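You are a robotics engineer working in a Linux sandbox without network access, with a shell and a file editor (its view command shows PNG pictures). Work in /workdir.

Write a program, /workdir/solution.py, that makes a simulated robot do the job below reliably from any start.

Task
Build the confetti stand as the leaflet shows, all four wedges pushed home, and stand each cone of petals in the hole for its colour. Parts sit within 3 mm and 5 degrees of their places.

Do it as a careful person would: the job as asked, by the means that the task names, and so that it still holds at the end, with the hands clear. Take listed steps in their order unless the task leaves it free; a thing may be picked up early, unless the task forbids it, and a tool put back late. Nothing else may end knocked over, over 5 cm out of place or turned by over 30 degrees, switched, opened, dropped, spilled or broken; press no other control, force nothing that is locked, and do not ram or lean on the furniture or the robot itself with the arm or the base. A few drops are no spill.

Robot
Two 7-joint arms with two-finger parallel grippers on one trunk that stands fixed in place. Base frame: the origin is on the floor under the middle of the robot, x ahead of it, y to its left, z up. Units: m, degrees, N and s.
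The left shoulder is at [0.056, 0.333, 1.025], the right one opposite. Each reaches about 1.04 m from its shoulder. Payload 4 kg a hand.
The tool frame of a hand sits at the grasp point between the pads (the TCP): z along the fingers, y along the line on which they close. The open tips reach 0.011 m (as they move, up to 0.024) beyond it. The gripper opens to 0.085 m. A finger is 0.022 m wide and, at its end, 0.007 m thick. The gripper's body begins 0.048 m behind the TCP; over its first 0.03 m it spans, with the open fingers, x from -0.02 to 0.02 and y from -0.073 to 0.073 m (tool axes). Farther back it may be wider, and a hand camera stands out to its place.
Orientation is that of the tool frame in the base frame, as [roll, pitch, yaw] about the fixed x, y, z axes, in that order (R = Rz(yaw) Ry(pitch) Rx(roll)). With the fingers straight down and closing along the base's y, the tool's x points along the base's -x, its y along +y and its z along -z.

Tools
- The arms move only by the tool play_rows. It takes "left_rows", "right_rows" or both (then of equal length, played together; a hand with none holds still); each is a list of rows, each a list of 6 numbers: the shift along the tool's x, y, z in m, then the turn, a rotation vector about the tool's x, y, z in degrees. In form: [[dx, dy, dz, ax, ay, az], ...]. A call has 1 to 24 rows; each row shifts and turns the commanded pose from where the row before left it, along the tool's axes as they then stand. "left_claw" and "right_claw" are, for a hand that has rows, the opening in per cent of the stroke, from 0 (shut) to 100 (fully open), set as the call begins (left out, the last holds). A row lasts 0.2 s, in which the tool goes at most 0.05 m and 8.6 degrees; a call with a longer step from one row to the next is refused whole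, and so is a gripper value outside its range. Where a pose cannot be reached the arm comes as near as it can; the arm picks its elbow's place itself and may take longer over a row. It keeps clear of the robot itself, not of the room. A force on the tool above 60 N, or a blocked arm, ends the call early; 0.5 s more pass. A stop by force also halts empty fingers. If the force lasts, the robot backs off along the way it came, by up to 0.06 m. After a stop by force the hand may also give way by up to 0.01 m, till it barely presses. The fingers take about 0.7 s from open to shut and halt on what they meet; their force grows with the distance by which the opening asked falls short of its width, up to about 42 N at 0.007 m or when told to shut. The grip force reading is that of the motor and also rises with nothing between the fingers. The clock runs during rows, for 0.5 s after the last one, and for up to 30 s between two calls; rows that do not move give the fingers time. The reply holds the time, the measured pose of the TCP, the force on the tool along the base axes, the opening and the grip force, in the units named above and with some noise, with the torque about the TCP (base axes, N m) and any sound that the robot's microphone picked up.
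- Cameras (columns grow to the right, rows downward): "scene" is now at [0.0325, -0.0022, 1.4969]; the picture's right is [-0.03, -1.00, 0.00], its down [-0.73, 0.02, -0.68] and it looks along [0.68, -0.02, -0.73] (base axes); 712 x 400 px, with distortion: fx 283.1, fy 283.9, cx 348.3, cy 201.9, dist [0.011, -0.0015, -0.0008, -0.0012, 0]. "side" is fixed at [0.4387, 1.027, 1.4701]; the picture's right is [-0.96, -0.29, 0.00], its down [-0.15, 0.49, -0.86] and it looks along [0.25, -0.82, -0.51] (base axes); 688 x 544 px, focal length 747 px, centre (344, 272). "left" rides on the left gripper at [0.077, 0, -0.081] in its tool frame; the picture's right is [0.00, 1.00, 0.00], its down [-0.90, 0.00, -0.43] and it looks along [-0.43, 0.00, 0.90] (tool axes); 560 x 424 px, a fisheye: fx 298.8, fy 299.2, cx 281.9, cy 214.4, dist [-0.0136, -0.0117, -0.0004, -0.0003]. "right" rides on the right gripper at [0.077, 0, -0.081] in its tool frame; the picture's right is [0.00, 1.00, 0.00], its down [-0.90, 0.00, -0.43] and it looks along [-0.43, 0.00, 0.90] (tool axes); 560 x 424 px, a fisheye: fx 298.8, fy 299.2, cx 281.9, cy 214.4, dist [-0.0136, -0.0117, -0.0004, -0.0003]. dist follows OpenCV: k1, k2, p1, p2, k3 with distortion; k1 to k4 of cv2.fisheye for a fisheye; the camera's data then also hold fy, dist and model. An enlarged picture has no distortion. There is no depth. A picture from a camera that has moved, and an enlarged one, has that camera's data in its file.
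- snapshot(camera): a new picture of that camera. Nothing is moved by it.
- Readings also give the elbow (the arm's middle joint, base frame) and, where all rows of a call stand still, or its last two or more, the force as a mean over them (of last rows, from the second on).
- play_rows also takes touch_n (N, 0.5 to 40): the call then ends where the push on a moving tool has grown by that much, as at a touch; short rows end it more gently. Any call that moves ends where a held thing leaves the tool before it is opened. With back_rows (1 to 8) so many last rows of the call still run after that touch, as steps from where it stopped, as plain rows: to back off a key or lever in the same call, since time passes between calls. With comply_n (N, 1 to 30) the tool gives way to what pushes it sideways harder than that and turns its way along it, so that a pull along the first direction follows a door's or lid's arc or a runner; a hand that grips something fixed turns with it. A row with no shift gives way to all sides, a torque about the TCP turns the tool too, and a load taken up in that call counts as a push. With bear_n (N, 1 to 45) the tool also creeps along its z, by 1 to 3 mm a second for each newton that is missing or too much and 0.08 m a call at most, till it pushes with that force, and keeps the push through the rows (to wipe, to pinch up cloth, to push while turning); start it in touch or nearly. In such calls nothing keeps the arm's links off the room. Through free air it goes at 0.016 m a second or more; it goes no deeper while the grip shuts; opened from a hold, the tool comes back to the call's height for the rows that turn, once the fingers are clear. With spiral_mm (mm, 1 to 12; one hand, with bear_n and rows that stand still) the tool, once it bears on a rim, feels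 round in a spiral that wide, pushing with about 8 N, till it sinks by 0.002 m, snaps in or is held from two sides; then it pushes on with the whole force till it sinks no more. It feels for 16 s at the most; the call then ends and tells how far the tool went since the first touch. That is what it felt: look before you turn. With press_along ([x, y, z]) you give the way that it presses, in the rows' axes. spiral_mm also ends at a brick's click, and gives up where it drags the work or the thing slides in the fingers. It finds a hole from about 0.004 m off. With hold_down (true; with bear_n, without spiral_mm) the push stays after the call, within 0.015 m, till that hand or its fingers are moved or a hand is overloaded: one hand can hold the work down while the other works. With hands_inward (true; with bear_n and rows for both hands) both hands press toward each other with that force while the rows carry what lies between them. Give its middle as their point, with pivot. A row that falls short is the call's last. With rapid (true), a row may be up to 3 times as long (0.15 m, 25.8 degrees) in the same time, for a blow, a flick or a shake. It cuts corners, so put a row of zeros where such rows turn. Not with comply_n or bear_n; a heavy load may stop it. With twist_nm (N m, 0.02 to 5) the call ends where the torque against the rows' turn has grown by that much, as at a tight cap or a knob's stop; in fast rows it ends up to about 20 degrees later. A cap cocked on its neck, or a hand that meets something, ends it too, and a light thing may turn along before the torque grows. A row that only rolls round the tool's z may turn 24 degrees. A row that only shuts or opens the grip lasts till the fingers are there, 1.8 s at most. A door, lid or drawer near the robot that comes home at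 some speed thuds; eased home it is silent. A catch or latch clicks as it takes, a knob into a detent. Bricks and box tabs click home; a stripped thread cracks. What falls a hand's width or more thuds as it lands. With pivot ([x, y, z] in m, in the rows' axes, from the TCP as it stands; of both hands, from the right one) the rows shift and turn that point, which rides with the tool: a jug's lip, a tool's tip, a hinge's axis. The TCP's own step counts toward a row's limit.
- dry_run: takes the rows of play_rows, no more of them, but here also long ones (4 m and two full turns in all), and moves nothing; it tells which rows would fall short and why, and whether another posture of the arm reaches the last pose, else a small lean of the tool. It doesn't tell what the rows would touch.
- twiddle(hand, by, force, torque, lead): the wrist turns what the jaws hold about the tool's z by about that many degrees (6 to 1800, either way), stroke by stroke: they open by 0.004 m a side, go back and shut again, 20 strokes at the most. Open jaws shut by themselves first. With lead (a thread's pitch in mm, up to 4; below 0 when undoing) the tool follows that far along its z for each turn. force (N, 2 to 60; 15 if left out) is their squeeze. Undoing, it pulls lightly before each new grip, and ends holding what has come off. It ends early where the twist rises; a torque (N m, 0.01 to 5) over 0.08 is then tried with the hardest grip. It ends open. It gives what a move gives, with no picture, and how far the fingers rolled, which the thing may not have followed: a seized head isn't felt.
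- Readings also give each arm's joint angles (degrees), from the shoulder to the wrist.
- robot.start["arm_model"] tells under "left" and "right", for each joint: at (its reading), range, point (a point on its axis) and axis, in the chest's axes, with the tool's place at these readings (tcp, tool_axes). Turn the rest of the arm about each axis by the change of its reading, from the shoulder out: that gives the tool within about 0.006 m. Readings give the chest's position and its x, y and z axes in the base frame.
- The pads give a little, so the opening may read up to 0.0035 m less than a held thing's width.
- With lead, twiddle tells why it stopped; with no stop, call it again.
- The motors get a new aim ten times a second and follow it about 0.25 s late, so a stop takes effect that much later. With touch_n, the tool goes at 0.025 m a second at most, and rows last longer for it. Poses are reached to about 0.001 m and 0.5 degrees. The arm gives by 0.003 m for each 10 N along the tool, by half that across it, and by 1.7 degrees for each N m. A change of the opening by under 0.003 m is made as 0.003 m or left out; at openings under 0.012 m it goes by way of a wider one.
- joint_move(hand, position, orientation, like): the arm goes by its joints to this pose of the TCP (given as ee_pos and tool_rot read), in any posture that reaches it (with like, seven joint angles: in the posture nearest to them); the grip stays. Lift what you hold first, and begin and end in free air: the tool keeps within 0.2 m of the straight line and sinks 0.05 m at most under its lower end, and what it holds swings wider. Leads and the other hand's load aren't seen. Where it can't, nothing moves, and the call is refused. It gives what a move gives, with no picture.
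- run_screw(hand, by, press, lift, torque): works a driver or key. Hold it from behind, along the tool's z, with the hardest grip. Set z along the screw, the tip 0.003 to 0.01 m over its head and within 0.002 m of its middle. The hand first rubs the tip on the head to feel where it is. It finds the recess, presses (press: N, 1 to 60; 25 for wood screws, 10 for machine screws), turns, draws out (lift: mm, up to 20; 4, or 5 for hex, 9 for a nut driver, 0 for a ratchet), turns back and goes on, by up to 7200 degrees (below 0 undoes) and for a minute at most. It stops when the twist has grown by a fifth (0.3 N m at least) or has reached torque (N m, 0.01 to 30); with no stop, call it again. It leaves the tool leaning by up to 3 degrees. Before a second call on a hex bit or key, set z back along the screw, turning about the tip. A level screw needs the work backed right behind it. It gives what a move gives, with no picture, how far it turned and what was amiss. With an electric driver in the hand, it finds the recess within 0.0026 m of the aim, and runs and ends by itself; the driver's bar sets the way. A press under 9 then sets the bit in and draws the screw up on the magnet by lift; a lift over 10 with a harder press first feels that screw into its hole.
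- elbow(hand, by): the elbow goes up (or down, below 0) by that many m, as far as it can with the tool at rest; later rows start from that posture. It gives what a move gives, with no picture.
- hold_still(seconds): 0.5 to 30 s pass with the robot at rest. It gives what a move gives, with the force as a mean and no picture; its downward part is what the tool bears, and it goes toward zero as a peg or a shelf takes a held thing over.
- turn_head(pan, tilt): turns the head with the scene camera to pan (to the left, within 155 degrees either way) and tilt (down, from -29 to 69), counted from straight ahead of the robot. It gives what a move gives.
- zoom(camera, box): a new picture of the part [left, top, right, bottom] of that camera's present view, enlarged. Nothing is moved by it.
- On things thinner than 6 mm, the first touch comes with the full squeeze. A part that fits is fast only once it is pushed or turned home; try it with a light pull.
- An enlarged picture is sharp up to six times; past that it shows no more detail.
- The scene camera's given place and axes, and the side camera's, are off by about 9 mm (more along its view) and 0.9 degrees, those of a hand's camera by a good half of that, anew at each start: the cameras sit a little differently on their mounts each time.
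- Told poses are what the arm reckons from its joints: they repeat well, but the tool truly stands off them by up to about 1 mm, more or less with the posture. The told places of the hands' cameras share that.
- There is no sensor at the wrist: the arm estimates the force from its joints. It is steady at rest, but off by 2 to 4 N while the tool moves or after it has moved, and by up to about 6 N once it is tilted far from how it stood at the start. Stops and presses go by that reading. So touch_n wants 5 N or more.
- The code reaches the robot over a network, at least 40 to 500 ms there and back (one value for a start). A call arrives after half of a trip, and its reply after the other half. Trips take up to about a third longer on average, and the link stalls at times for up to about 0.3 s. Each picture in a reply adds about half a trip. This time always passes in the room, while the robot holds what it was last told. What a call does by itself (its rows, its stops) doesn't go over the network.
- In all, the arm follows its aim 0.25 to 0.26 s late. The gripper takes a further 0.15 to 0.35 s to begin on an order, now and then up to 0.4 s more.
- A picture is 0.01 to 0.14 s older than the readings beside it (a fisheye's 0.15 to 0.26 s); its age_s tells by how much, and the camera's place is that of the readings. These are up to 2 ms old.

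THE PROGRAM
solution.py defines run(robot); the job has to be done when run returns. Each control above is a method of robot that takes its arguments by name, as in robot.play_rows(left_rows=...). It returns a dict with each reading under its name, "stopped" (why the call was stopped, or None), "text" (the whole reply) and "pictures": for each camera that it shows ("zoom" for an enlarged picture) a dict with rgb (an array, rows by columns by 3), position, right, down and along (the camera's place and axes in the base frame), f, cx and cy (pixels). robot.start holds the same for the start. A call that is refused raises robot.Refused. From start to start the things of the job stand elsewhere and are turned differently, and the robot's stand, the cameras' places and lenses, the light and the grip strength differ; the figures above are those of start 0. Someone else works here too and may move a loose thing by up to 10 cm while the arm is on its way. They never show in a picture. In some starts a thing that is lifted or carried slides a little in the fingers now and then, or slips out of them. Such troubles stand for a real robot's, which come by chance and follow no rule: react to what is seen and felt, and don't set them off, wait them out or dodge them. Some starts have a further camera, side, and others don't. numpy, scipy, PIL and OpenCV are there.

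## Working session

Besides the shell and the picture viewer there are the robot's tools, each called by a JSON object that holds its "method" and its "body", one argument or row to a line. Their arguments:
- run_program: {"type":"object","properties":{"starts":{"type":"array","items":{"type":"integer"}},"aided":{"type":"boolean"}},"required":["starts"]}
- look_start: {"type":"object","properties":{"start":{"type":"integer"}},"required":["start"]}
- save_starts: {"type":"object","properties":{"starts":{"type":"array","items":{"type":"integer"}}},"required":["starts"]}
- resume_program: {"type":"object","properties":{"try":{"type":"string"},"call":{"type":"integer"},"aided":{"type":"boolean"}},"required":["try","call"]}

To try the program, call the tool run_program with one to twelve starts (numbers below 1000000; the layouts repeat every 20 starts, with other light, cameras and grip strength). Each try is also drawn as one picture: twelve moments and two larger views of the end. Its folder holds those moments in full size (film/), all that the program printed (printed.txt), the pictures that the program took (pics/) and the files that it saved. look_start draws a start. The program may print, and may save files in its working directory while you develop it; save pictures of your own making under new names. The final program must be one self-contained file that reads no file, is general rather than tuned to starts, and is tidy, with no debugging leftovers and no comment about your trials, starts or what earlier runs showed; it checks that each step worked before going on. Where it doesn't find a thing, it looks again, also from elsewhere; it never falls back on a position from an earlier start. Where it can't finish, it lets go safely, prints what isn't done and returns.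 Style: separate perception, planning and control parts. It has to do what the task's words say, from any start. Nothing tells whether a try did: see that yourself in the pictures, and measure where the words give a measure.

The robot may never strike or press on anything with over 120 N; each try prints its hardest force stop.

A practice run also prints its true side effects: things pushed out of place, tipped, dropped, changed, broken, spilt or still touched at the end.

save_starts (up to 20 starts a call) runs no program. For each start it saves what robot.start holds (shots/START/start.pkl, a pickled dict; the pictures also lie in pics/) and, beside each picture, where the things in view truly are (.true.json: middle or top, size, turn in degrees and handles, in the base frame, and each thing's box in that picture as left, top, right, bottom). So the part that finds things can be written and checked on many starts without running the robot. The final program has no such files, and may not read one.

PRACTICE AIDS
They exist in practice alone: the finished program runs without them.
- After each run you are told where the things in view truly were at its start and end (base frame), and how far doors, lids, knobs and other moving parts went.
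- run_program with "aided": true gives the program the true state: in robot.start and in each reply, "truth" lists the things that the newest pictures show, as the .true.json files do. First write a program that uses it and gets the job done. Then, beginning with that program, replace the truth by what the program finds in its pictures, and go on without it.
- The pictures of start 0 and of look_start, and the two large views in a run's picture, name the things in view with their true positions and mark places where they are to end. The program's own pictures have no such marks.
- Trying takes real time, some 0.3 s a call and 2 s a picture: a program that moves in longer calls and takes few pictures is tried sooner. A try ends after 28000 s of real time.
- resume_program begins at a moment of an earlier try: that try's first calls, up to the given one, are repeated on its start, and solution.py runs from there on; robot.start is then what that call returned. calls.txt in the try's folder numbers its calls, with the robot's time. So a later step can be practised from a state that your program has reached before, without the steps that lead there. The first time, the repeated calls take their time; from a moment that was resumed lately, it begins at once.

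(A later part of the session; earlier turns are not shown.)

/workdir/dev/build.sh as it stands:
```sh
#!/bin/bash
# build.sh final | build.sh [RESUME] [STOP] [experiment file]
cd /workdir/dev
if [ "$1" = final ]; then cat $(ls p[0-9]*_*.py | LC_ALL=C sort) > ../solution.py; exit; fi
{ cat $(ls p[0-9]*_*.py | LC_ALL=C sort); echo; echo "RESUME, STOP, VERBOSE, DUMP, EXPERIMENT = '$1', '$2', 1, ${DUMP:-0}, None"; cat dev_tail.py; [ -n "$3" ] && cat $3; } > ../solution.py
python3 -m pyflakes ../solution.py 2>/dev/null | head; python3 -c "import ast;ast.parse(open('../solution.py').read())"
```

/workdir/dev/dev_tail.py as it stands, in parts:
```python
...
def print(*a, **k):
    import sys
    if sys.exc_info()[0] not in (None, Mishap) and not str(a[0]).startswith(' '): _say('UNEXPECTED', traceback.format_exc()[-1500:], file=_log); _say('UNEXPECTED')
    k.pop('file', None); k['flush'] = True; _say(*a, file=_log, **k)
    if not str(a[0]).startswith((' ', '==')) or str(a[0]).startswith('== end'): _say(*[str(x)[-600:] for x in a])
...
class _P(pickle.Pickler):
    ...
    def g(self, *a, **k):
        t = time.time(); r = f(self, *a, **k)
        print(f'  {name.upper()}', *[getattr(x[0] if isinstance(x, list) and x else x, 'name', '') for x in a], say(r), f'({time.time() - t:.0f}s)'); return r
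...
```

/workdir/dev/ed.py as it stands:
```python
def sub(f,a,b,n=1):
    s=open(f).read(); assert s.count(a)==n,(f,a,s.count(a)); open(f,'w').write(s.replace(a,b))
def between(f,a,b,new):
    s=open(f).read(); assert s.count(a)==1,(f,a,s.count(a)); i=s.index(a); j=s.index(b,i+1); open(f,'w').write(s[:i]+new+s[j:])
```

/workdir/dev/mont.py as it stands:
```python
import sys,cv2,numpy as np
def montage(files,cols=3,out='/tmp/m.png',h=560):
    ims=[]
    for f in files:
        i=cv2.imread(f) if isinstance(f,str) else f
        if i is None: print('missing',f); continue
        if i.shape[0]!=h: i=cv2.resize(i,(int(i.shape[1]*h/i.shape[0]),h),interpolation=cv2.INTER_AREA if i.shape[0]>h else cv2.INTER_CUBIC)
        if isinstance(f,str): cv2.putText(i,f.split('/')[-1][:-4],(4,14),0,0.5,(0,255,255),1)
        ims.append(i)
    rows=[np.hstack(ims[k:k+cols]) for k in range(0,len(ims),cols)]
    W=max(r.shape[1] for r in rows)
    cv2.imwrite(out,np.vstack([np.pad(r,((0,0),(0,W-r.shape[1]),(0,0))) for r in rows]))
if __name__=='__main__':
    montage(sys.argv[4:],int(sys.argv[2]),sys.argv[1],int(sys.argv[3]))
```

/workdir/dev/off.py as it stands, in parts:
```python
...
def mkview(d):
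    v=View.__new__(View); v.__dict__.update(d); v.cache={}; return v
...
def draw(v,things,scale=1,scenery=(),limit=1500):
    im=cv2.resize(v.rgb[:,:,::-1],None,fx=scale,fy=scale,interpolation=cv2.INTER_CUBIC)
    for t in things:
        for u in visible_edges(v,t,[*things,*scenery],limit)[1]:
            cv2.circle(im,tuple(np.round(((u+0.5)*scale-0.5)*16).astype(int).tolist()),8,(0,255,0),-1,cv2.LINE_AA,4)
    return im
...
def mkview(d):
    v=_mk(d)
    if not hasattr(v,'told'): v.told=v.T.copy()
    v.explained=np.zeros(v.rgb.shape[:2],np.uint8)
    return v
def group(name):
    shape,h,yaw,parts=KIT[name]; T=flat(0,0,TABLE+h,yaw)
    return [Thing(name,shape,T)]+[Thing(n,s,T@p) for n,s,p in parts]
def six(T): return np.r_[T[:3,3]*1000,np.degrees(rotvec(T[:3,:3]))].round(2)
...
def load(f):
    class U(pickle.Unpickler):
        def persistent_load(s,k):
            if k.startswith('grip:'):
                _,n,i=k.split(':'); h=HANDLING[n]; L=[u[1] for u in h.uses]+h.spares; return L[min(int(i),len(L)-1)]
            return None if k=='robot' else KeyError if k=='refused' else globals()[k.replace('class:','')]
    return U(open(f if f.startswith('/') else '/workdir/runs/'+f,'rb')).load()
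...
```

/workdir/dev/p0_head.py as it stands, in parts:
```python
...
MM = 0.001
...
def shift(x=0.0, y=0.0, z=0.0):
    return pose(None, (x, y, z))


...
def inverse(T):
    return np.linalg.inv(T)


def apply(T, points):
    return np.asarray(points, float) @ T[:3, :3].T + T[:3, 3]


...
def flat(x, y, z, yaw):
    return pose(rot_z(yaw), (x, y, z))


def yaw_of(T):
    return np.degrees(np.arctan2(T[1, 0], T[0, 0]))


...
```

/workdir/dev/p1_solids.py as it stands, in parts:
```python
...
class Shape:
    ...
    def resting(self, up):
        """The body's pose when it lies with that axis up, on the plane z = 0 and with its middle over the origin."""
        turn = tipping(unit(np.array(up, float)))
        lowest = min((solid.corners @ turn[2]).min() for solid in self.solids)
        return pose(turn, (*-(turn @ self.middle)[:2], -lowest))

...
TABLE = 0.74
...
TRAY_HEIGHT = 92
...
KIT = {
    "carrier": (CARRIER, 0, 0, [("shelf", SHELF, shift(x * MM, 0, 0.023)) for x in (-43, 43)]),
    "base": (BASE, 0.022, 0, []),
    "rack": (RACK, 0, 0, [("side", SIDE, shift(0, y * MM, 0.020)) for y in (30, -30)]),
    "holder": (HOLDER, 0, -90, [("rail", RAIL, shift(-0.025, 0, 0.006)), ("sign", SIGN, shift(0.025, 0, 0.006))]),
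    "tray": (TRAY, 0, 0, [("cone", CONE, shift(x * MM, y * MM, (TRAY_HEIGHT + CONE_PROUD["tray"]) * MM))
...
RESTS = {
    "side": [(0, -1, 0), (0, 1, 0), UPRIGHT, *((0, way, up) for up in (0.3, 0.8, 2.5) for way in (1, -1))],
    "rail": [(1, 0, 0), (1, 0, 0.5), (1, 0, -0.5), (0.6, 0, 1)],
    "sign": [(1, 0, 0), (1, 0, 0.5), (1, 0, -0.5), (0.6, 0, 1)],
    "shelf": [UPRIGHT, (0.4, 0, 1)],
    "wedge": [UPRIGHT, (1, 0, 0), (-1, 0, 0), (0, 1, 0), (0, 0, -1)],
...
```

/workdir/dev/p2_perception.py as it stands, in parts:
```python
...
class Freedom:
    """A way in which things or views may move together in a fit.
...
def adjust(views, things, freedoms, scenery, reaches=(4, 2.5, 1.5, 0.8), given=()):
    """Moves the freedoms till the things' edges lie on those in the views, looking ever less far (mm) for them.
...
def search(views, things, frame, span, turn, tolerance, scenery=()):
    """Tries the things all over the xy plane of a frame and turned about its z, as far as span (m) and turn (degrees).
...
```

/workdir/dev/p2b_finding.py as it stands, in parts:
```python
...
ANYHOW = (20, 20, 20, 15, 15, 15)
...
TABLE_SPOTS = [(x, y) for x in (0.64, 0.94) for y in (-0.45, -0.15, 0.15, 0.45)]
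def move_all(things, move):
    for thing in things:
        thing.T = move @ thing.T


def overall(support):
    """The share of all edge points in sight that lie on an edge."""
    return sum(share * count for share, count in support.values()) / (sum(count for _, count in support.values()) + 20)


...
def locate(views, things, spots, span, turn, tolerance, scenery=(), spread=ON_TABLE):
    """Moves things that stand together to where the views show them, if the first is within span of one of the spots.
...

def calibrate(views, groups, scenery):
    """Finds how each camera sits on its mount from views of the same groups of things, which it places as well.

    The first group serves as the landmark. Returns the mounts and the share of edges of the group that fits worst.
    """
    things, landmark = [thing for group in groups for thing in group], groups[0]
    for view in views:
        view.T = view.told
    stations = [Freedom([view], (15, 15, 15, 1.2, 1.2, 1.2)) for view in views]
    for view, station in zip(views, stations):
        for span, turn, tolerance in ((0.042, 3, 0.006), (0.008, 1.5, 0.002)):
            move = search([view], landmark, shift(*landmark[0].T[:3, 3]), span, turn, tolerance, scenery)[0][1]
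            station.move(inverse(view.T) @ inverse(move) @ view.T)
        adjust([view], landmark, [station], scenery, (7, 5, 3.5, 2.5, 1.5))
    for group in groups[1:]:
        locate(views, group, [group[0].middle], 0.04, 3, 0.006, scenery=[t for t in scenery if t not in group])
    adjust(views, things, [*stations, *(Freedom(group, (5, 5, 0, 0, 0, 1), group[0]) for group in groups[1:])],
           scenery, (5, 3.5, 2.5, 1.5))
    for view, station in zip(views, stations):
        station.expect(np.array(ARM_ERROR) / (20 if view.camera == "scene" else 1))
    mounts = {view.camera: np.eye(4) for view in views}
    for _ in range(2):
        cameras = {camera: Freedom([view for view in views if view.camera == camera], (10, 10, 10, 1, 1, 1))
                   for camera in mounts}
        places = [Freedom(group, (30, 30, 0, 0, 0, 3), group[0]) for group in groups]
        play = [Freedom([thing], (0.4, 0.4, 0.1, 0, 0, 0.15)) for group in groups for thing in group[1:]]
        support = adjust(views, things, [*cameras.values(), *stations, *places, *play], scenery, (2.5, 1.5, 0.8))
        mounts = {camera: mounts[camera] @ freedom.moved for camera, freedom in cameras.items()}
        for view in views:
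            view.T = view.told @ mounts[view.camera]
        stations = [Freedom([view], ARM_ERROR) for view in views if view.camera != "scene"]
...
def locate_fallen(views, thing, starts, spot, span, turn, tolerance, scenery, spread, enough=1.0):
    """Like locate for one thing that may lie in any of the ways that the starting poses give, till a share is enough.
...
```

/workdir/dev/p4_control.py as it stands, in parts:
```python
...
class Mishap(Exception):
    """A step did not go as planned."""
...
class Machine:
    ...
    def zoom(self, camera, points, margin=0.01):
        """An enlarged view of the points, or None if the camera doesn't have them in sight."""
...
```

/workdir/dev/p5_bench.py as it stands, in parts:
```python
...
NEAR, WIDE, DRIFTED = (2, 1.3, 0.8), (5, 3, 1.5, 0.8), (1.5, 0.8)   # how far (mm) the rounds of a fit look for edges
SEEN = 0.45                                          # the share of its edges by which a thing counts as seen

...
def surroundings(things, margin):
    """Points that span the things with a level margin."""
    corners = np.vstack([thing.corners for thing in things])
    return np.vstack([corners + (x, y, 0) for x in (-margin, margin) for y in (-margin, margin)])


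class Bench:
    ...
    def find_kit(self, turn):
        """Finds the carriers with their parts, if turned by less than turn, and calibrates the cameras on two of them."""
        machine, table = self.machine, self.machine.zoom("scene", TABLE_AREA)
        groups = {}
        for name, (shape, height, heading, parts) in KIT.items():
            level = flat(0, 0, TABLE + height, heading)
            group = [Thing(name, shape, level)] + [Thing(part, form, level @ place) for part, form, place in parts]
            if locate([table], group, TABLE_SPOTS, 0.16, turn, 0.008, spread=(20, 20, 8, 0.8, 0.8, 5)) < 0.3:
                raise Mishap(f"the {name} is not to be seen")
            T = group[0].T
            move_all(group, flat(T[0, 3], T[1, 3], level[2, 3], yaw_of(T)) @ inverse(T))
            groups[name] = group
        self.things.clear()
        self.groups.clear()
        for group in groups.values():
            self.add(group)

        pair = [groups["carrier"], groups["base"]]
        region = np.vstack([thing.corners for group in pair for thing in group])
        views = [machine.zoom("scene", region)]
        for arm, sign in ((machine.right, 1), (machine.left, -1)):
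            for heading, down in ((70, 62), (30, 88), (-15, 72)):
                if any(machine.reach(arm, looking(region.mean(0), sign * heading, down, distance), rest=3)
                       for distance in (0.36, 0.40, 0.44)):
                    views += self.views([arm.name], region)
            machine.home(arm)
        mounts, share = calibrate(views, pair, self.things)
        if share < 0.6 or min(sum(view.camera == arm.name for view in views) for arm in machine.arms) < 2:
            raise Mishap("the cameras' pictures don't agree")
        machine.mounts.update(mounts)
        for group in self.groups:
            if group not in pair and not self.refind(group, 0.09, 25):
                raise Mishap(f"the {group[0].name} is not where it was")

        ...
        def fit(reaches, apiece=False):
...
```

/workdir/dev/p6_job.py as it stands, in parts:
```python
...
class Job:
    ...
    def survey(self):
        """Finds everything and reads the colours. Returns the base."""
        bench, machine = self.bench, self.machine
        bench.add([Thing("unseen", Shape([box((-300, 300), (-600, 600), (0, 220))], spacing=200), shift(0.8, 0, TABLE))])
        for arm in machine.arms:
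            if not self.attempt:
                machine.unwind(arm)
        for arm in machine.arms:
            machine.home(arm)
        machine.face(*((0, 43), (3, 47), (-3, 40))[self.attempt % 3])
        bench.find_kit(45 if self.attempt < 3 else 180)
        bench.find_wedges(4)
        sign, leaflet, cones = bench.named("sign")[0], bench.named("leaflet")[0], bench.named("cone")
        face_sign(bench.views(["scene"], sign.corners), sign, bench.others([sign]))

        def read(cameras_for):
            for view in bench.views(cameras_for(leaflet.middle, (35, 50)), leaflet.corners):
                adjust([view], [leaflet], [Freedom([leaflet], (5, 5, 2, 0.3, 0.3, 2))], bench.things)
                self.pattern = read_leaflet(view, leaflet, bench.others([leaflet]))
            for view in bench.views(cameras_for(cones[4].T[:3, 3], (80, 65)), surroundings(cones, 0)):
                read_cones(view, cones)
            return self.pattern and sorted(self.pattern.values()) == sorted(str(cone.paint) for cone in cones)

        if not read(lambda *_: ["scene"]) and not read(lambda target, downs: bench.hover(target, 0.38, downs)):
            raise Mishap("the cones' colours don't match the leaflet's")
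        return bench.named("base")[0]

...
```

View /workdir/runs/030_start44/pics/014_zoom.png

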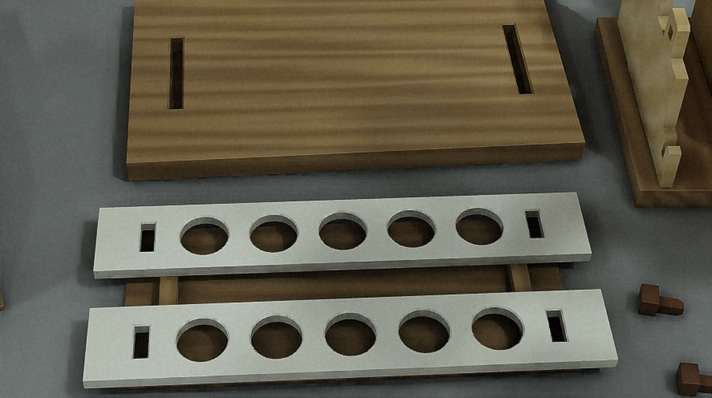

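```bash
cd /workdir/dev; sed -n '/^class Match/,$p' p2_perception.py; sed -n '/^def matches_alone/,/^class/p' p2_perception.py | head -5
cat > t26.py <<'E'
from off import *
run=sys.argv[1]
fs=sorted(glob.glob(f'/workdir/runs/{run}/v*.pkl'))
V=[mkview(pickle.load(open(f,'rb'))) for f in fs]
print([(f[-8:-4],v.camera) for f,v in zip(fs,V)][:12])
table=V[0]; groups={}
for name,(shape,height,heading,parts) in KIT.items():
    level=flat(0,0,TABLE+height,heading); g=group(name)
    s=locate([table],g,TABLE_SPOTS,0.16,45,0.008,spread=(20,20,8,0.8,0.8,5)); T=g[0].T
    print(name,round(s,2),six(T))
    move_all(g,flat(T[0,3],T[1,3],level[2,3],yaw_of(T))@inverse(T)); groups[name]=g
things=[t for g in groups.values() for t in g]
views=[V[1]]+[v for v in V[2:8] if v.camera!='scene']
pickle.dump({k:[t.T for t in g] for k,g in groups.items()},open(f'/tmp/g_{run}.pkl','wb'))
m,s=calibrate(views,[groups['carrier'],groups['base']],things)
print(s,{k:six(v) for k,v in m.items()})
cv2.imwrite('/tmp/a.jpg',np.vstack([draw(table,things,1.5,things),draw(V[1],groups['carrier']+groups['base'],1.5,things)]))
E
python3 t26.py 030_start44
```

```text
class Match:
    """The edges that a view shows within some reach of a thing's model, each as a plane through the camera."""

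    def __init__(self, view, thing, scenery, reach):
        self.view, self.thing = view, thing
        self.points, pixels, runs = visible_edges(view, thing, scenery, 400)
        self.count = len(self.points)
        if not self.count:
            return
        self.pixel = np.median(view.range(apply(thing.T, self.points))) / view.f
        self.noise = np.hypot(0.3 * self.pixel, 0.12 * MM)
        width = max(reach / self.pixel, 2.5)
        stride = int(2 ** max(0, np.ceil(np.log2(width / 12))))
        steps = np.arange(-round(width / stride) - 2, round(width / stride) + 3) * stride
        across = np.c_[-runs[:, 1], runs[:, 0]]
        lines = pixels[:, None] + steps[:, None] * across[:, None]
        profiles = np.mean([view.sample(lines + k * stride * runs[:, None], stride) for k in range(-2, 3)], 0)
        slopes = np.linalg.norm(profiles[:, 2:] - profiles[:, :-2], axis=2) \
            / (np.linalg.norm(profiles.mean(1), axis=1, keepdims=True) + 40)
        inner = slopes[:, 1:-1]
        peaks = np.where((inner >= slopes[:, :-2]) & (inner >= slopes[:, 2:]), inner, 0)
        best = np.argmax(np.sqrt(peaks) * np.exp(-0.5 * (steps[2:-2] / (0.7 * width)) ** 2), 1)
        before, at, after = (slopes[np.arange(self.count), best + k] for k in range(3))
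        fine = np.clip(0.5 * (before - after) / np.minimum(before - 2 * at + after, -1e-9), -1, 1)
        found = pixels + (steps[2:-2][best] + fine * stride)[:, None] * across
        self.planes = unit(np.c_[across, -np.sum(across * (found - view.centre), 1) / view.f])
        self.strength = np.clip((peaks[np.arange(self.count), best] - 0.015) / 0.045, 0, 1)

    def misses(self):
        return np.sum(apply(inverse(self.view.T) @ self.thing.T, self.points) * self.planes, 1)

    def hits(self):
        return np.sum(np.minimum(2 * self.strength, 1) * (np.abs(self.misses()) < 2.5 * self.noise))


class Freedom:
    """A way in which things or views may move together in a fit.

    The spread is what is expected along and about the axes of the frame (mm and degrees; 0 locks an axis).
    The frame is anything with a pose T; left out, each item moves in its own.
    """

    def __init__(self, items, spread, frame=None):
        self.items, self.frame, self.moved = list(items), frame, np.eye(4)
        self.expect(spread)

    def expect(self, spread):
        self.spread = np.r_[np.array(spread[:3]) * MM, np.radians(spread[3:])]

    def used(self):
        """How far it has moved, counted in spreads."""
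        return np.r_[self.moved[:3, 3], rotvec(self.moved[:3, :3])] / np.where(self.spread > 0, self.spread, np.inf)

    def slopes(self, match):
        """How the misses of a match change with each of the six axes."""
        slopes = np.zeros((match.count, 6))
        for item, sign in ((match.thing, 1), (match.view, -1)):
            if item in self.items:
                to_frame = inverse((self.frame or item).T)
                normals = match.planes @ (to_frame @ match.view.T)[:3, :3].T
                slopes += sign * np.c_[normals, np.cross(apply(to_frame @ match.thing.T, match.points), normals)]
        return slopes * self.spread

    def move(self, change):
        self.moved = self.moved @ change
        for item, frame in [(item, (self.frame or item).T) for item in self.items]:
            item.T = frame @ change @ inverse(frame) @ item.T


def adjust(views, things, freedoms, scenery, reaches=(4, 2.5, 1.5, 0.8), given=()):
    """Moves the freedoms till the things' edges lie on those in the views, looking ever less far (mm) for them.

    Given matches are used in all rounds.
    Returns for each thing the share of its edge points that lie on an edge, and how many are in sight.
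    """
    scenery = list(dict.fromkeys([*things, *scenery]))
    matches = []
    for reach in reaches:
        matches = given or [Match(view, thing, scenery, reach * MM) for view in views for thing in things]
        matches = [match for match in matches if match.count]
        for _ in range(3 if freedoms else 0):
            curvature = np.eye(6 * len(freedoms))
            pull = -np.concatenate([freedom.used() for freedom in freedoms])
            for match in matches:
                misses = match.misses()
                slopes = np.hstack([freedom.slopes(match) for freedom in freedoms])
                trust = 1 / (1 + (misses / max(0.5 * reach * MM, 2.5 * match.noise)) ** 2) ** 2
                weights = match.strength * trust * min(0.3, 40 / match.count) / max(match.noise, 0.2 * reach * MM) ** 2
                curvature += slopes.T @ (slopes * weights[:, None])
                pull -= slopes.T @ (weights * misses)
            for freedom, step in zip(freedoms, np.linalg.solve(curvature, pull).reshape(-1, 6)):
                freedom.move(nudge(step * freedom.spread))
    counts = {thing: sum(match.count for match in matches if match.thing is thing) for thing in things}
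    return {thing: (sum(match.hits() for match in matches if match.thing is thing) / max(count, 1), count)
            for thing, count in counts.items()}


def search(views, things, frame, span, turn, tolerance, scenery=()):
    """Tries the things all over the xy plane of a frame and turned about its z, as far as span (m) and turn (degrees).

    Returns the best moves with their scores, the best first.
    """
    line = np.linspace(-span, span, 2 * round(span / tolerance) + 1)
    offsets = np.array([(x, y, 0) for x in line for y in line]) @ frame[:3, :3].T
    radius = max(np.linalg.norm(thing.corners - frame[:3, 3], axis=1).max() for thing in things)
    found = []
    for angle in np.linspace(-turn, turn, 2 * round(np.radians(turn) * radius / (1.6 * tolerance)) + 1):
        move = frame @ pose(rot_z(angle)) @ inverse(frame)
        turned = [Thing(thing.name, thing.shape, move @ thing.T) for thing in things]
        total, count = np.zeros(len(offsets)), 0
        for view in views:
            blur = max(1, round(0.7 * tolerance * view.f / view.range(frame[:3, 3])))
            for thing in turned:
                points, _, runs = visible_edges(view, thing, [*turned, *scenery], max(30, 240 // len(things)))
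                total += view.agreement(view.project(apply(thing.T, points) + offsets[:, None]), runs, blur)
                count += len(points)
        best = np.argmax(total)
        found.append((total[best] / (count + 20), pose(None, offsets[best]) @ move))
    return sorted(found, key=lambda entry: -entry[0])


def matches_alone(view, things, scenery, span):
    """The matches of things that stand together, found as if only this view counted and might be off by span."""
    told, seen = view.T, [apply(thing.T, visible_edges(view, thing, scenery, 100)[0]) for thing in things]
    if span and sum(map(len, seen)) > 20:
        frame = Thing("frame", None, pose(view.T[:3, :3], np.vstack(seen).mean(0)))
        view.T = inverse(search([view], things, frame.T, span, 0, 0.001, scenery)[0][1]) @ view.T
        adjust([view], things, [Freedom([view], (2, 2, 2, 0.5, 0.5, 0.5), frame)], scenery, (2, 1.2))
    matches = [Match(view, thing, scenery, (1.0 if span else 2.0) * MM) for thing in things]
    view.T = told
    return matches
def matches_alone(view, things, scenery, span):
    """The matches of things that stand together, found as if only this view counted and might be off by span."""
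    told, seen = view.T, [apply(thing.T, visible_edges(view, thing, scenery, 100)[0]) for thing in things]
    if span and sum(map(len, seen)) > 20:
        frame = Thing("frame", None, pose(view.T[:3, :3], np.vstack(seen).mean(0)))
[('0010', 'scene'), ('0011', 'scene'), ('0013', 'right'), ('0015', 'right'), ('0017', 'right'), ('0021', 'left'), ('0023', 'left'), ('0025', 'left'), ('0028', 'scene'), ('0031', 'scene'), ('0032', 'scene'), ('0034', 'right')]
carrier 0.54 [608.65  -9.11 741.99  -0.17  -2.12   2.38]
base 0.63 [792.86  -5.29 767.23   1.79   0.24   3.51]
rack 0.76 [ 766.13 -265.31  765.69    0.9    -0.64    1.05]
holder 0.75 [ 740.35 -425.56  755.3     2.1     0.76  -86.88]
tray 0.73 [672.26 369.59 771.23   0.33  -0.05  20.42]
leaflet 0.41 [993.25 381.02 744.39  -0.9    0.13  -3.37]
0.7594257 {'scene': array([  1.97, -28.48,  -2.11,  -2.68,   0.32,  -0.28]), 'right': array([-0.13, -4.71, -4.66, -0.66,  0.34,  0.06]), 'left': array([-3.01, -2.81, -1.71, -0.27,  0.67,  0.2 ])}
```

View /tmp/a.jpg

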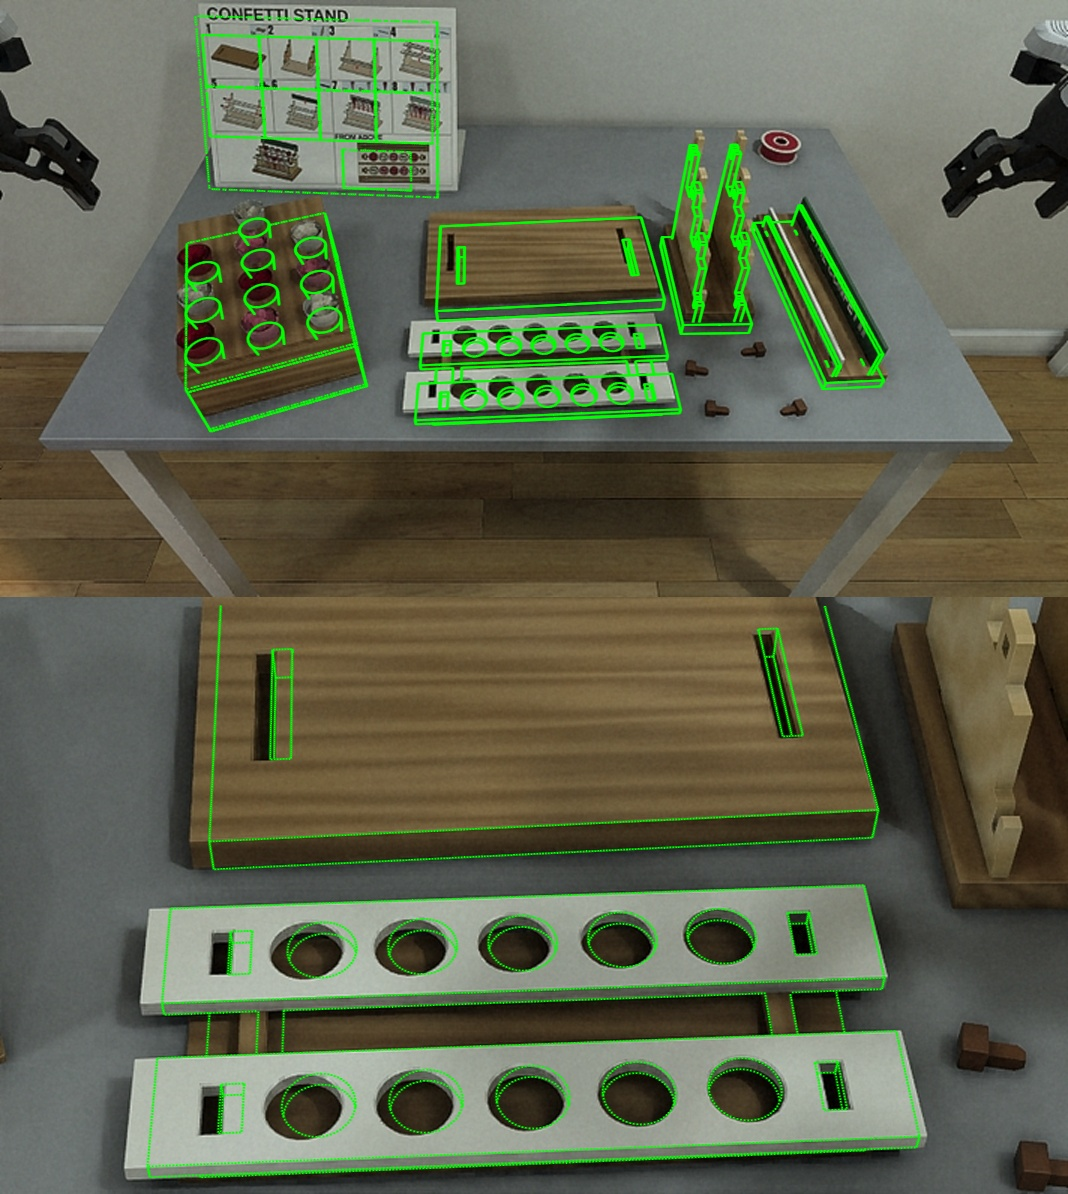

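```bash
cd /workdir/dev; python3 - <<'E'
from ed import *
sub('p2b_finding.py','''def calibrate(views, groups, scenery):''','''def station_view(view, landmark, scenery):
    """Moves a view to where it shows the landmark best, nearer or farther too. Returns the freedom that moved it."""
    tried = []
    for nearer in (0, 0.025, -0.025, 0.05, -0.05):
        view.T, station = view.told, Freedom([view], (15, 15, 25, 1.2, 1.2, 1.2))
        station.move(shift(*nearer * apply(inverse(view.T), landmark[0].middle)))
        for span, turn, tolerance in ((0.048, 3, 0.006), (0.008, 1.5, 0.002)):
            move = search([view], landmark, shift(*landmark[0].T[:3, 3]), span, turn, tolerance, scenery)[0][1]
            station.move(inverse(view.T) @ inverse(move) @ view.T)
        tried.append((overall(adjust([view], landmark, [station], scenery, (7, 5, 3.5, 2.5, 1.5))), view.T, station))
    _, view.T, station = max(tried, key=lambda entry: entry[0])
    return station


def calibrate(views, groups, scenery):''')
between('p2b_finding.py','''    things, landmark = [thing for group in groups for thing in group], groups[0]''','''    for group in groups[1:]:
        locate(''','''    things = [thing for group in groups for thing in group]
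    stations = [station_view(view, groups[0], scenery) for view in views]
''')
sub('p2b_finding.py','(10, 10, 10, 1, 1, 1))','(10, 10, 20, 1, 1, 1))')
sub('p5_bench.py','views = [machine.zoom("scene", region)]','views = [machine.zoom("scene", region, 0.04)]')
E
cat > t26.py <<'E'
from off import *
import off
_adj=off.adjust
for run in sys.argv[1:]:
    fs=sorted(glob.glob(f'/workdir/runs/{run}/v*.pkl'))
    if not fs: continue
    V=[mkview(pickle.load(open(f,'rb'))) for f in fs]
    table=V[0]; groups={}; cache=f'/tmp/g_{run}.pkl'; Ts=pickle.load(open(cache,'rb')) if os.path.exists(cache) else None; sh=[]
    for name,(shape,height,heading,parts) in KIT.items():
        level=flat(0,0,TABLE+height,heading); g=group(name); groups[name]=g
        if Ts:
            for t,T in zip(g,Ts[name]): t.T=T
            continue
        sh.append(round(locate([table],g,TABLE_SPOTS,0.16,45,0.008,spread=(20,20,8,0.8,0.8,5)),2)); T=g[0].T
        move_all(g,flat(T[0,3],T[1,3],level[2,3],yaw_of(T))@inverse(T))
    things=[t for g in groups.values() for t in g]
    views=[V[1]]+[v for v in V[2:8] if v.camera!='scene']
    pickle.dump({k:[t.T for t in g] for k,g in groups.items()},open(cache,'wb'))
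    log=[]
    def adj(vs,*a,**k):
        r=_adj(vs,*a,**k)
        if len(vs)==1 and len(log)<5*len(views): log.append(overall(r))
        return r
    off.adjust=adj; t=time.time()
    pair=[groups['carrier'],groups['base']]
    m,s=calibrate(views,pair,things); off.adjust=_adj
    per=[[round(overall(adjust([v],g,[],things,(0.8,))),2) for g in pair] for v in views]
    L=np.reshape(log,(-1,5))
    print(run,f'{s:.2f} {time.time()-t:.0f}s',six(m['scene']).round(1),'gain',(L.max(1)-L[:,0]).round(2),'per',np.array(per).min(0),np.array(per)[0],'table',min(sh,default=0),flush=True)
E
(python3 t26.py 030_start44 030_start42 030_start43 024_start25 030_start38 030_start39 026_start33 > /tmp/o1 &  python3 t26.py 030_start40 030_start41 030_start45 030_start46 030_start48 026_start27 024_start18 > /tmp/o2; wait); cat /tmp/o1 /tmp/o2
```

```text
030_start44 0.79 7s [-5.5 15.9 23.1 -0.2  1.1 -0.3] gain [0.29 0.   0.   0.   0.   0.   0.  ] per [0.72 0.71] [0.75 0.71] table 0
030_start42 0.68 7s [ 3.7 14.2  7.8 -0.9 -0.2  0.7] gain [0.18 0.   0.   0.01 0.   0.   0.  ] per [0.73 0.59] [0.73 0.59] table 0.45
030_start43 0.74 7s [ 0.2 -1.7 -4.8 -0.3  0.3 -0.6] gain [0.   0.   0.   0.   0.24 0.   0.  ] per [0.68 0.6 ] [0.77 0.6 ] table 0.58
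024_start25 0.74 6s [ 6.1  0.3 -8.6  0.1 -0.5 -0.1] gain [0. 0. 0. 0. 0. 0. 0.] per [0.73 0.64] [0.75 0.68] table 0.61
030_start38 0.82 7s [-2.1  1.7  8.  -0.2 -0.7 -0.1] gain [0. 0. 0. 0. 0. 0. 0.] per [0.4  0.43] [0.78 0.73] table 0.71
030_start39 0.80 7s [  5.4  -1.  -17.8  -1.6   0.1   0.9] gain [0. 0. 0. 0. 0. 0. 0.] per [0.67 0.69] [0.79 0.7 ] table 0.45
026_start33 0.82 7s [ 0.4 -2.7 15.8  0.4  0.  -0.1] gain [0.   0.   0.   0.   0.01 0.   0.  ] per [0.45 0.55] [0.78 0.73] table 0.65
030_start40 0.80 7s [-3.6  1.  11.5  0.3 -0.8 -0.4] gain [0.   0.01 0.   0.   0.   0.   0.  ] per [0.75 0.74] [0.76 0.74] table 0.69
030_start41 0.80 8s [ 9.2 -4.2 -3.4 -0.9 -0.7  0.4] gain [0. 0. 0. 0. 0. 0. 0.] per [0.76 0.76] [0.76 0.76] table 0.69
030_start45 0.82 7s [ 0.9  6.1  2.8 -0.7 -0.8 -0.5] gain [0.   0.   0.   0.   0.   0.   0.01] per [0.45 0.31] [0.78 0.74] table 0.4
030_start46 0.81 7s [-0.4  1.1 12.6  0.5  0.1 -0.3] gain [0. 0. 0. 0. 0. 0. 0.] per [0.62 0.74] [0.72 0.74] table 0.67
030_start48 0.80 7s [-9.9 -0.1  3.  -0.5 -0.2  0.7] gain [0. 0. 0. 0. 0. 0. 0.] per [0.61 0.71] [0.75 0.75] table 0.69
026_start27 0.80 7s [  3.6   2.3 -19.   -0.3   1.    0.8] gain [0. 0. 0. 0. 0. 0. 0.] per [0.75 0.7 ] [0.77 0.7 ] table 0.65
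024_start18 0.82 6s [-2.7 -4.1 15.8 -0.4  0.3 -0. ] gain [0. 0. 0. 0. 0. 0. 0.] per [0.76 0.7 ] [0.8 0.7] table 0.49
```

```bash
cd /workdir/dev; python3 - <<'E'
from ed import *
sub('p5_bench.py','''            if locate([table], group, TABLE_SPOTS, 0.16, turn, 0.008, spread=(20, 20, 8, 0.8, 0.8, 5)) < 0.3:
                raise Mishap(f"the {name} is not to be seen")
''','''            share = locate([table], group, TABLE_SPOTS, 0.16, turn, 0.008, spread=(20, 20, 15, 0.8, 0.8, 5))
            if share < 0.25 and name in LANDMARKS:
                raise Mishap(f"the {name} is not to be seen")
''')
sub('p5_bench.py','pair = [groups["carrier"], groups["base"]]','pair = [groups[name] for name in LANDMARKS]')
sub('p5_bench.py','SEEN = 0.45 ','LANDMARKS = ("carrier", "base")                      # what the cameras are calibrated on\nSEEN = 0.45 ')
sub('p5_bench.py','if share < 0.6 or min(','if share < 0.55 or min(')
sub('p6_job.py','45 if self.attempt < 3 else 180','45 if self.attempt < 3 else 90')
E
sed -i 's/spread=(20,20,8,0.8,0.8,5)/spread=(20,20,15,0.8,0.8,5)/' t26.py
cat >> t26.py <<'E'
cv2.imwrite('/tmp/a.jpg',np.hstack([cv2.resize(x,(x.shape[1]*400//x.shape[0],400)) for v in (views[0],views[2]) for x in [draw(v,pair[0]+pair[1],1,things,500)]]))
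E
rm /tmp/g_0*; (python3 t26.py 030_start44 030_start45 030_start39 > /tmp/o1 &  python3 t26.py 024_start18 030_start43 026_start27 030_start42 > /tmp/o2; wait); cat /tmp/o1 /tmp/o2; python3 t26.py 030_start42; grep -v "^  #" ../runs/030_start42/log.txt | grep -c MEASURE;  grep -v "^  #" ../runs/030_start41/log.txt | grep -c MEASURE
```

```text
030_start44 0.79 8s [-5.5 15.9 23.1 -0.2  1.1 -0.3] gain [0.29 0.   0.   0.   0.   0.   0.  ] per [0.72 0.71] [0.75 0.71] table 0.41
030_start45 0.82 8s [ 0.9  6.1  2.8 -0.7 -0.8 -0.5] gain [0.   0.   0.   0.   0.   0.   0.01] per [0.45 0.32] [0.78 0.74] table 0.4
030_start39 0.80 10s [  5.4  -1.  -17.8  -1.6   0.1   0.9] gain [0. 0. 0. 0. 0. 0. 0.] per [0.67 0.69] [0.79 0.69] table 0.45
024_start18 0.82 7s [-2.8 -4.  15.8 -0.4  0.3 -0. ] gain [0. 0. 0. 0. 0. 0. 0.] per [0.76 0.7 ] [0.8 0.7] table 0.49
030_start43 0.74 9s [ 0.3 -1.7 -4.8 -0.3  0.3 -0.6] gain [0.   0.01 0.   0.   0.24 0.   0.  ] per [0.68 0.6 ] [0.77 0.6 ] table 0.58
026_start27 0.80 8s [  3.6   2.3 -19.   -0.3   1.    0.8] gain [0. 0. 0. 0. 0. 0. 0.] per [0.75 0.7 ] [0.77 0.7 ] table 0.65
030_start42 0.68 7s [ 3.8 14.3  7.8 -0.9 -0.2  0.7] gain [0.24 0.01 0.   0.   0.   0.   0.  ] per [0.73 0.59] [0.73 0.59] table 0.44
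030_start42 0.68 7s [ 3.8 14.3  7.8 -0.9 -0.2  0.7] gain [0.24 0.01 0.   0.   0.   0.   0.  ] per [0.73 0.59] [0.73 0.59] table 0
110
90
```

View /tmp/a.jpg

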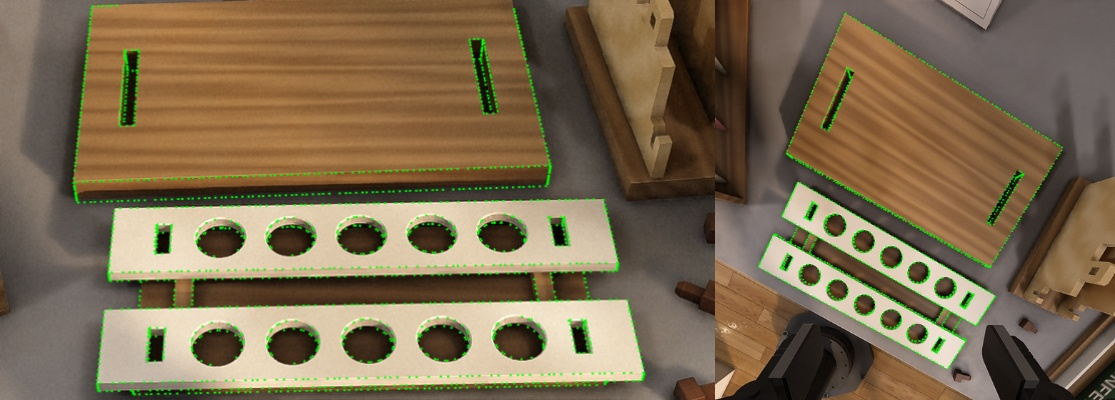

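```bash
cd /workdir; grep -n "PICK\|SEEK\|FALLEN\|RECOVERED\|^the \|bear_n" runs/030_start39/log.txt | grep -v "cone" | cut -c1-210 | head -60
```

```text
26:  PICK side   ('right', array([  5. ,   0. , 113. , 163.1,   0. ,  76.1]), array([ 745.5, -242.8,  760. ,    0. ,   -0. ,    0.1])) (0s)
50:  PICK side   ('right', array([  5. ,   0. , 113. , 163.1,   0. ,  76.1]), array([ 745.1, -302.9,  759.9,   -0.1,   -0. ,    0.1])) (0s)
72:  PICK rail   ('right', array([   0. ,  -10. ,   40. , -113.4, -113.4,  -25.1]), array([ 781.5, -423.7,  746. ,    0. ,    0. , -107.6])) (0s)
81:the front rail: the rail slipped out of the fingers
91:  FALLEN 1 rail 0.69 [ 752.  -427.   744.7    2.3    2.4 -107.7] ['scene', 'right'] (3s)
93:  SEEK rail   True (9s)
98:  FALLEN 2 wedge 0.65 [ 540.5 -321.5  740.     0.     0.   -11.4] ['scene', 'right'] (9s)
99:  SEEK_WEDGE wedge True (18s)
101:  RECOVERED rail[ 751.2 -426.6  746.2    1.8    1.7 -107.6] moved 30 wedge[ 540.1 -321.3  741.8    0.7    0.4  -11.3] moved 628
102:  PICK rail   None (0s)
103:  PICK_TO_PASS rail   None (2s)
106:  #129 t=262 play_ r n=6 {'bear_n': 10, 'press_along': [0.3420201433256687, -0.0, 0.9396926207859084]} p=[ 742.6 -425.1  789.3] F=[0.2 1.4 1.6] M=[-0.09  0.   -0.12] gap=20.0/0.1 q=[-22  58 -31  74  48  41 
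107:  #130 t=265 play_ r n=15 {'bear_n': 10, 'press_along': [0.3420201433256687, -0.0, 0.9396926207859084]} p=[ 798.8 -374.7  779.9] F=[-0.1 -0.7  9.3] M=[-0.07 -0.05 -0.12] gap=20.0/0.0 q=[-14  65 -31  59  47 
110:the front rail: the hands can't get at the part
119:  FALLEN 3 rail 0.63 [ 783.8 -370.1  767.7    1.8    2.9 -113.8] ['scene', 'right'] (3s)
120:  FALLEN 4 rail 0.93 [ 755.9 -382.4  757.4   52.9  -79.1   52.3] ['scene', 'right'] (7s)
122:  SEEK rail   True (19s)
124:  RECOVERED holder[ 796.5 -426.1  740.     0.     0.  -113.8] moved 31 rail[ 755.7 -382.2  757.8   53.1  -79.1   52.3] moved 54 sign[ 787.3 -449.3  746.    -0.1    0.1 -113.8] moved 30 wedge[ 592.8 -328.3  
125:  PICK rail   None (0s)
126:  PICK_TO_PASS rail   ('right', array([ 21.7, 138. ,  15. ,  69.3, -69.3, -69.3]), array([ 755.7, -382.2,  757.8,   53.1,  -79.1,   52.3])) (0s)
159:  PICK shelf   None (0s)
160:  PICK_TO_PASS shelf   ('right', array([   0. ,  -80. ,    7. , -122. , -122. ,  -10.7]), array([539.8, -32.1, 763.1,   0. ,   0. ,   0.9])) (0s)
201:  PICK shelf   None (0s)
202:  PICK_TO_PASS shelf   ('right', array([   0. ,  -80. ,    7. , -122. , -122. ,  -10.7]), array([626.4, -30.7, 762.7,  -0.2,   0. ,   0.8])) (0s)
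372:  PICK sign   None (0s)
373:  PICK_TO_PASS sign   ('right', array([   0. ,  -85. ,   52. , -113.4, -113.4,  -25.1]), array([ 787.3, -449.3,  746. ,   -0.1,    0.1, -113.8])) (0s)
383:the sign: the sign slipped out of the fingers
394:  FALLEN 5 sign 0.0 [ 774.  -446.5  741.2   -0.4   -0.1 -113.7] ['scene', 'right'] (1s)
395:  FALLEN 6 sign 0.84 [ 760.4 -441.1  761.   104.6   68.3  -71.7] ['scene', 'right'] (17s)
397:  SEEK sign   True (31s)
399:  RECOVERED carrier[581.4 -31.5 740.    0.    0.    1. ] moved 2 sign[ 759.6 -440.4  762.1  104.7   68.5  -71.5] moved 33
400:  PICK sign   None (0s)
401:  PICK_TO_PASS sign   None (7s)
404:  #488 t=859 play_ r n=6 {'bear_n': 10, 'press_along': [-0.0, -0.0, 1.0]} p=[ 750.3 -463.6  782.3] F=[-3.   2.2 10.2] M=[-0.34 -0.06  0.2 ] gap=20.0/0.6 q=[-13  71  -7  32   7  77  75]  
405:  #489 t=861 play_ r n=6 {'bear_n': 10, 'press_along': [-0.0, -0.0, 1.0]} p=[ 727.5 -466.5  778.9] F=[ 3.  -1.1  8.3] M=[0.16 0.03 0.05] gap=20.3/0.1 q=[-14  66  -7  44   7  70  75]  
408:the sign: the hands can't get at the part
417:  FALLEN 7 sign 0.0 [ 743.3 -445.4  738.3   86.8   56.4  -85.7] ['scene', 'right'] (1s)
418:  FALLEN 8 sign 0.73 [ 736.3 -442.3  758.6   60.4  -92.3   45.6] ['scene', 'right'] (57s)
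420:  SEEK sign   True (78s)
422:  RECOVERED sign[ 736.6 -442.6  758.3  100.1   65.5  -75.6] moved 16
423:  PICK sign   None (0s)
424:  PICK_TO_PASS sign   None (20s)
427:  #507 t=935 play_ r n=6 {'bear_n': 10, 'press_along': [-0.0, -0.0, 1.0]} p=[ 727.3 -466.1  779.2] F=[-1.8  1.1 10.2] M=[0.03 0.09 0.1 ] gap=20.0/0.1 q=[-14  66  -8  43   7  70  75]  
428:  #508 t=937 play_ r n=6 {'bear_n': 10, 'press_along': [-0.0, -0.0, 1.0]} p=[ 704.9 -456.4  768.7] F=[ 2.7 -1.9  6.2] M=[ 0.34  0.21 -0.03] gap=19.6/0.0 q=[-14  63  -8  53   8  64  74]  
431:the sign: the hands can't get at the part
440:  FALLEN 9 sign 0.78 [ 731.9 -441.2  744.2   86.5   56.6  -86.2] ['scene', 'right'] (1s)
442:  SEEK sign   True (7s)
444:  RECOVERED sign[ 731.9 -441.4  742.5   86.2   56.5  -86.2] moved 20
445:  PICK sign   None (0s)
446:  PICK_TO_PASS sign   ('right', array([ -18.8, -138. ,   26. ,  -69.3,   69.3,  -69.3]), array([ 731.9, -441.4,  742.5,   86.2,   56.5,  -86.2])) (3s)
```

View /workdir/runs/030_start39/f0001.jpg

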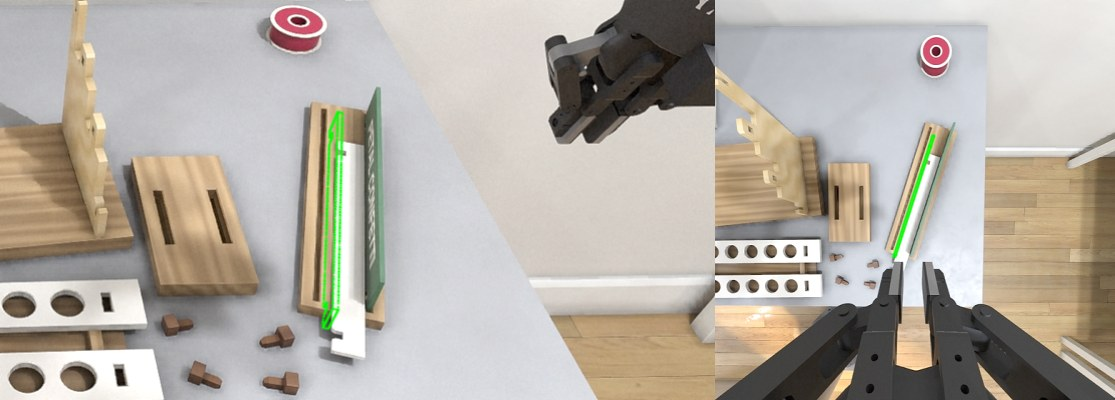

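```bash
cd /workdir; grep -h "FALLEN" runs/0{22,23,24,25,26,30}_start*/log.txt | grep -v "cone\|wedge" | awk '{print $3,$4,$(NF)}' | tr '\n' ';' | cut -c1-2500; echo; grep -v "^  #" runs/030_start39/log.txt | sed -n '1,12p' | cut -c1-250; grep "wedge" runs/030_start39/log.txt | grep "STATE\|RECOVERED" | cut -c1-400 | head -3
```

```text
side 0.25 (1s);side 0.84 (226s);side 0.79 (6s);side 0.79 (8s);side 0.79 (9s);side 0.79 (5s);side 0.8 (5s);side 0.8 (3s);side 0.77 (1s);side 0.16 (5s);side 0.8 (253s);side 0.79 (7s);side 0.78 (8s);side 0.79 (3s);side 0.78 (4s);side 0.79 (2s);side 0.84 (2s);side 0.0 (6s);side 0.86 (257s);side 0.82 (6s);side 0.79 (6s);side 0.78 (8s);side 0.79 (8s);side 0.79 (7s);side 0.21 (2s);side 0.45 (237s);side 0.0 (4s);side 0.45 (268s);side 0.0 (7s);side 0.48 (306s);side 0.0 (4s);side 0.45 (203s);side 0.0 (2s);side 0.43 (157s);side 0.0 (1s);side 0.42 (107s);side 0.0 (2s);side 0.45 (107s);side 0.86 (2s);side 0.0 (6s);side 0.75 (267s);rail 0.95 (7s);shelf 0.31 (9s);shelf 0.87 (158s);shelf 0.91 (5s);sign 0.0 (2s);sign 0.79 (72s);side 0.0 (1s);side 0.81 (208s);side 0.8 (5s);side 0.78 (8s);side 0.79 (5s);side 0.79 (4s);side 0.79 (2s);side 0.79 (4s);side 0.74 (1s);side 0.0 (6s);side 0.83 (264s);side 0.82 (7s);side 0.82 (8s);side 0.8 (6s);side 0.86 (5s);side 0.83 (4s);side 0.88 (1s);side 0.0 (5s);side 0.81 (258s);side 0.79 (5s);side 0.65 (5s);side 0.78 (4s);side 0.78 (4s);side 0.79 (6s);sign 0.95 (4s);shelf 0.89 (2s);shelf 0.88 (4s);rail 0.95 (2s);rail 0.0 (4s);rail 0.91 (20s);rail 0.69 (3s);rail 0.63 (3s);rail 0.93 (7s);sign 0.0 (1s);sign 0.84 (17s);sign 0.0 (1s);sign 0.73 (57s);sign 0.78 (1s);

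== finding the kit at call 0 t=0 real=0
  calibrated 0.8 {'scene': array([  5.4,  -1. , -17.8,  -1.6,   0.1,   0.9]), 'right': array([-2.5,  1.6, -6.7, -0.3, -0.3, -0.3]), 'left': array([-2.9,  0.2, -3.9, -0.2,  0.4,  0.2])} [array([582.7, -31.6, 740. ,   0. ,   0. ,   1. ]), array([792.1,
  REFIND rack   True (6s)
  REFIND holder   True (3s)
  REFIND tray   True (5s)
  REFIND leaflet   True (3s)
== the left side at call 39 t=84 real=199
  PICK side   ('right', array([  5. ,   0. , 113. , 163.1,   0. ,  76.1]), array([ 745.5, -242.8,  760. ,    0. ,   -0. ,    0.1])) (0s)
  MEASURE #42 ['s', 'r'] rack:0.81/535[0.7 0.1 0.  0.  0.  0. ] side:0.90/551[-0.6  0.1  0.1 -0.  -0.   0.1] side:0.92/546[-0.5 -0.1 -0.1 -0.1 -0.   0. ] offl[0. 0. 0.] offr[ 1.2  0.1 -0.4]
  MEASURE #51 ['s', 'r', 'l'] side:0.99/183[ 1.8 -0.   0.4  0.1 -0.   0.1] base:0.79/338[ 0.1 -0.7  0.  -0.   0.   0. ] offl[0.1 0.  0.6] offr[1.9 0.3 1.3]
  misplacement side [ 1.45  0.68 28.74] [ 1.4  0.2 28.4 -0.1 -0.2 -0.1]
  MEASURE #55 ['s', 'r', 'l'] side:0.98/192[ 0.2  0.1  0.6  0.1  0.  -0. ] base:0.90/293 offl[0.1 0.  0.9] offr[2.1 0.2 1.7]
  RECOVERED rail[ 751.2 -426.6  746.2    1.8    1.7 -107.6] moved 30 wedge[ 540.1 -321.3  741.8    0.7    0.4  -11.3] moved 628
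  RECOVERED holder[ 796.5 -426.1  740.     0.     0.  -113.8] moved 31 rail[ 755.7 -382.2  757.8   53.1  -79.1   52.3] moved 54 sign[ 787.3 -449.3  746.    -0.1    0.1 -113.8] moved 30 wedge[ 592.8 -328.3  740.     0.     0.    18.3] moved 2
  STATE carrier[581.5, -31.5, 740.0, 0.0, 0.0, 1.0] shelf[820.1, -22.9, 898.1, 0.0, -0.1, 6.5] shelf[756.3, -29.9, 857.6, 0.0, -0.1, 6.4] base[791.3, -26.0, 762.5, 0.0, 0.0, 6.3] rack[746.6, -271.9, 740.1, 0.0, -0.0, -0.4] side[774.7, 107.8, 763.1, 0.0, -0.0, 6.6] side[804.4, -160.6, 763.3, -0.1, -0.1, 6.4] holder[796.9, -425.7, 740.0, 0.0, 0.0, -113.6] rail[712.5, -35.2, 772.7, 0.1, -1.0, 6.4] si
```

```bash
cd /workdir/dev; python3 - <<'E'
from ed import *
between('p5_bench.py','        if locate_fallen(views, thing, [standing], thing.middle','        views = self.views(["scene", *cameras], surroundings([thing], 0.01))','''        fits = [(locate_fallen(views, thing, [standing], thing.middle, 0.02, 10, tolerance / 2, scenery, ANYHOW), thing.T)]
        if fits[0][0] < 0.82:
            rises = [TRAY_HEIGHT] * (thing.name == "cone") + [2, 18]
            starts = [flat(0, 0, TABLE + rise * MM, yaw_of(standing)) @ thing.shape.resting(up)
                      for up in RESTS[thing.name] for rise in rises] + [standing]
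            fits.append((locate_fallen(views, thing, starts, spot, 0.14, 180, tolerance, scenery, ANYHOW, 0.78), thing.T))
        share, thing.T = max(fits, key=lambda fit: fit[0])
        if share < 0.5:
            return False
''')
E
cat > x_d3.py <<'E'
SEED, ROWS = 3, (0, 1, 2, 3, 4, 5)
PLAN = {'the left side': 1, 'the right side': 1}
E
cat x_drop.py x_d3.py > /tmp/x.py; DUMP=1 ./build.sh "" "the front rail" /tmp/x.py
```

```text
(no output)
```

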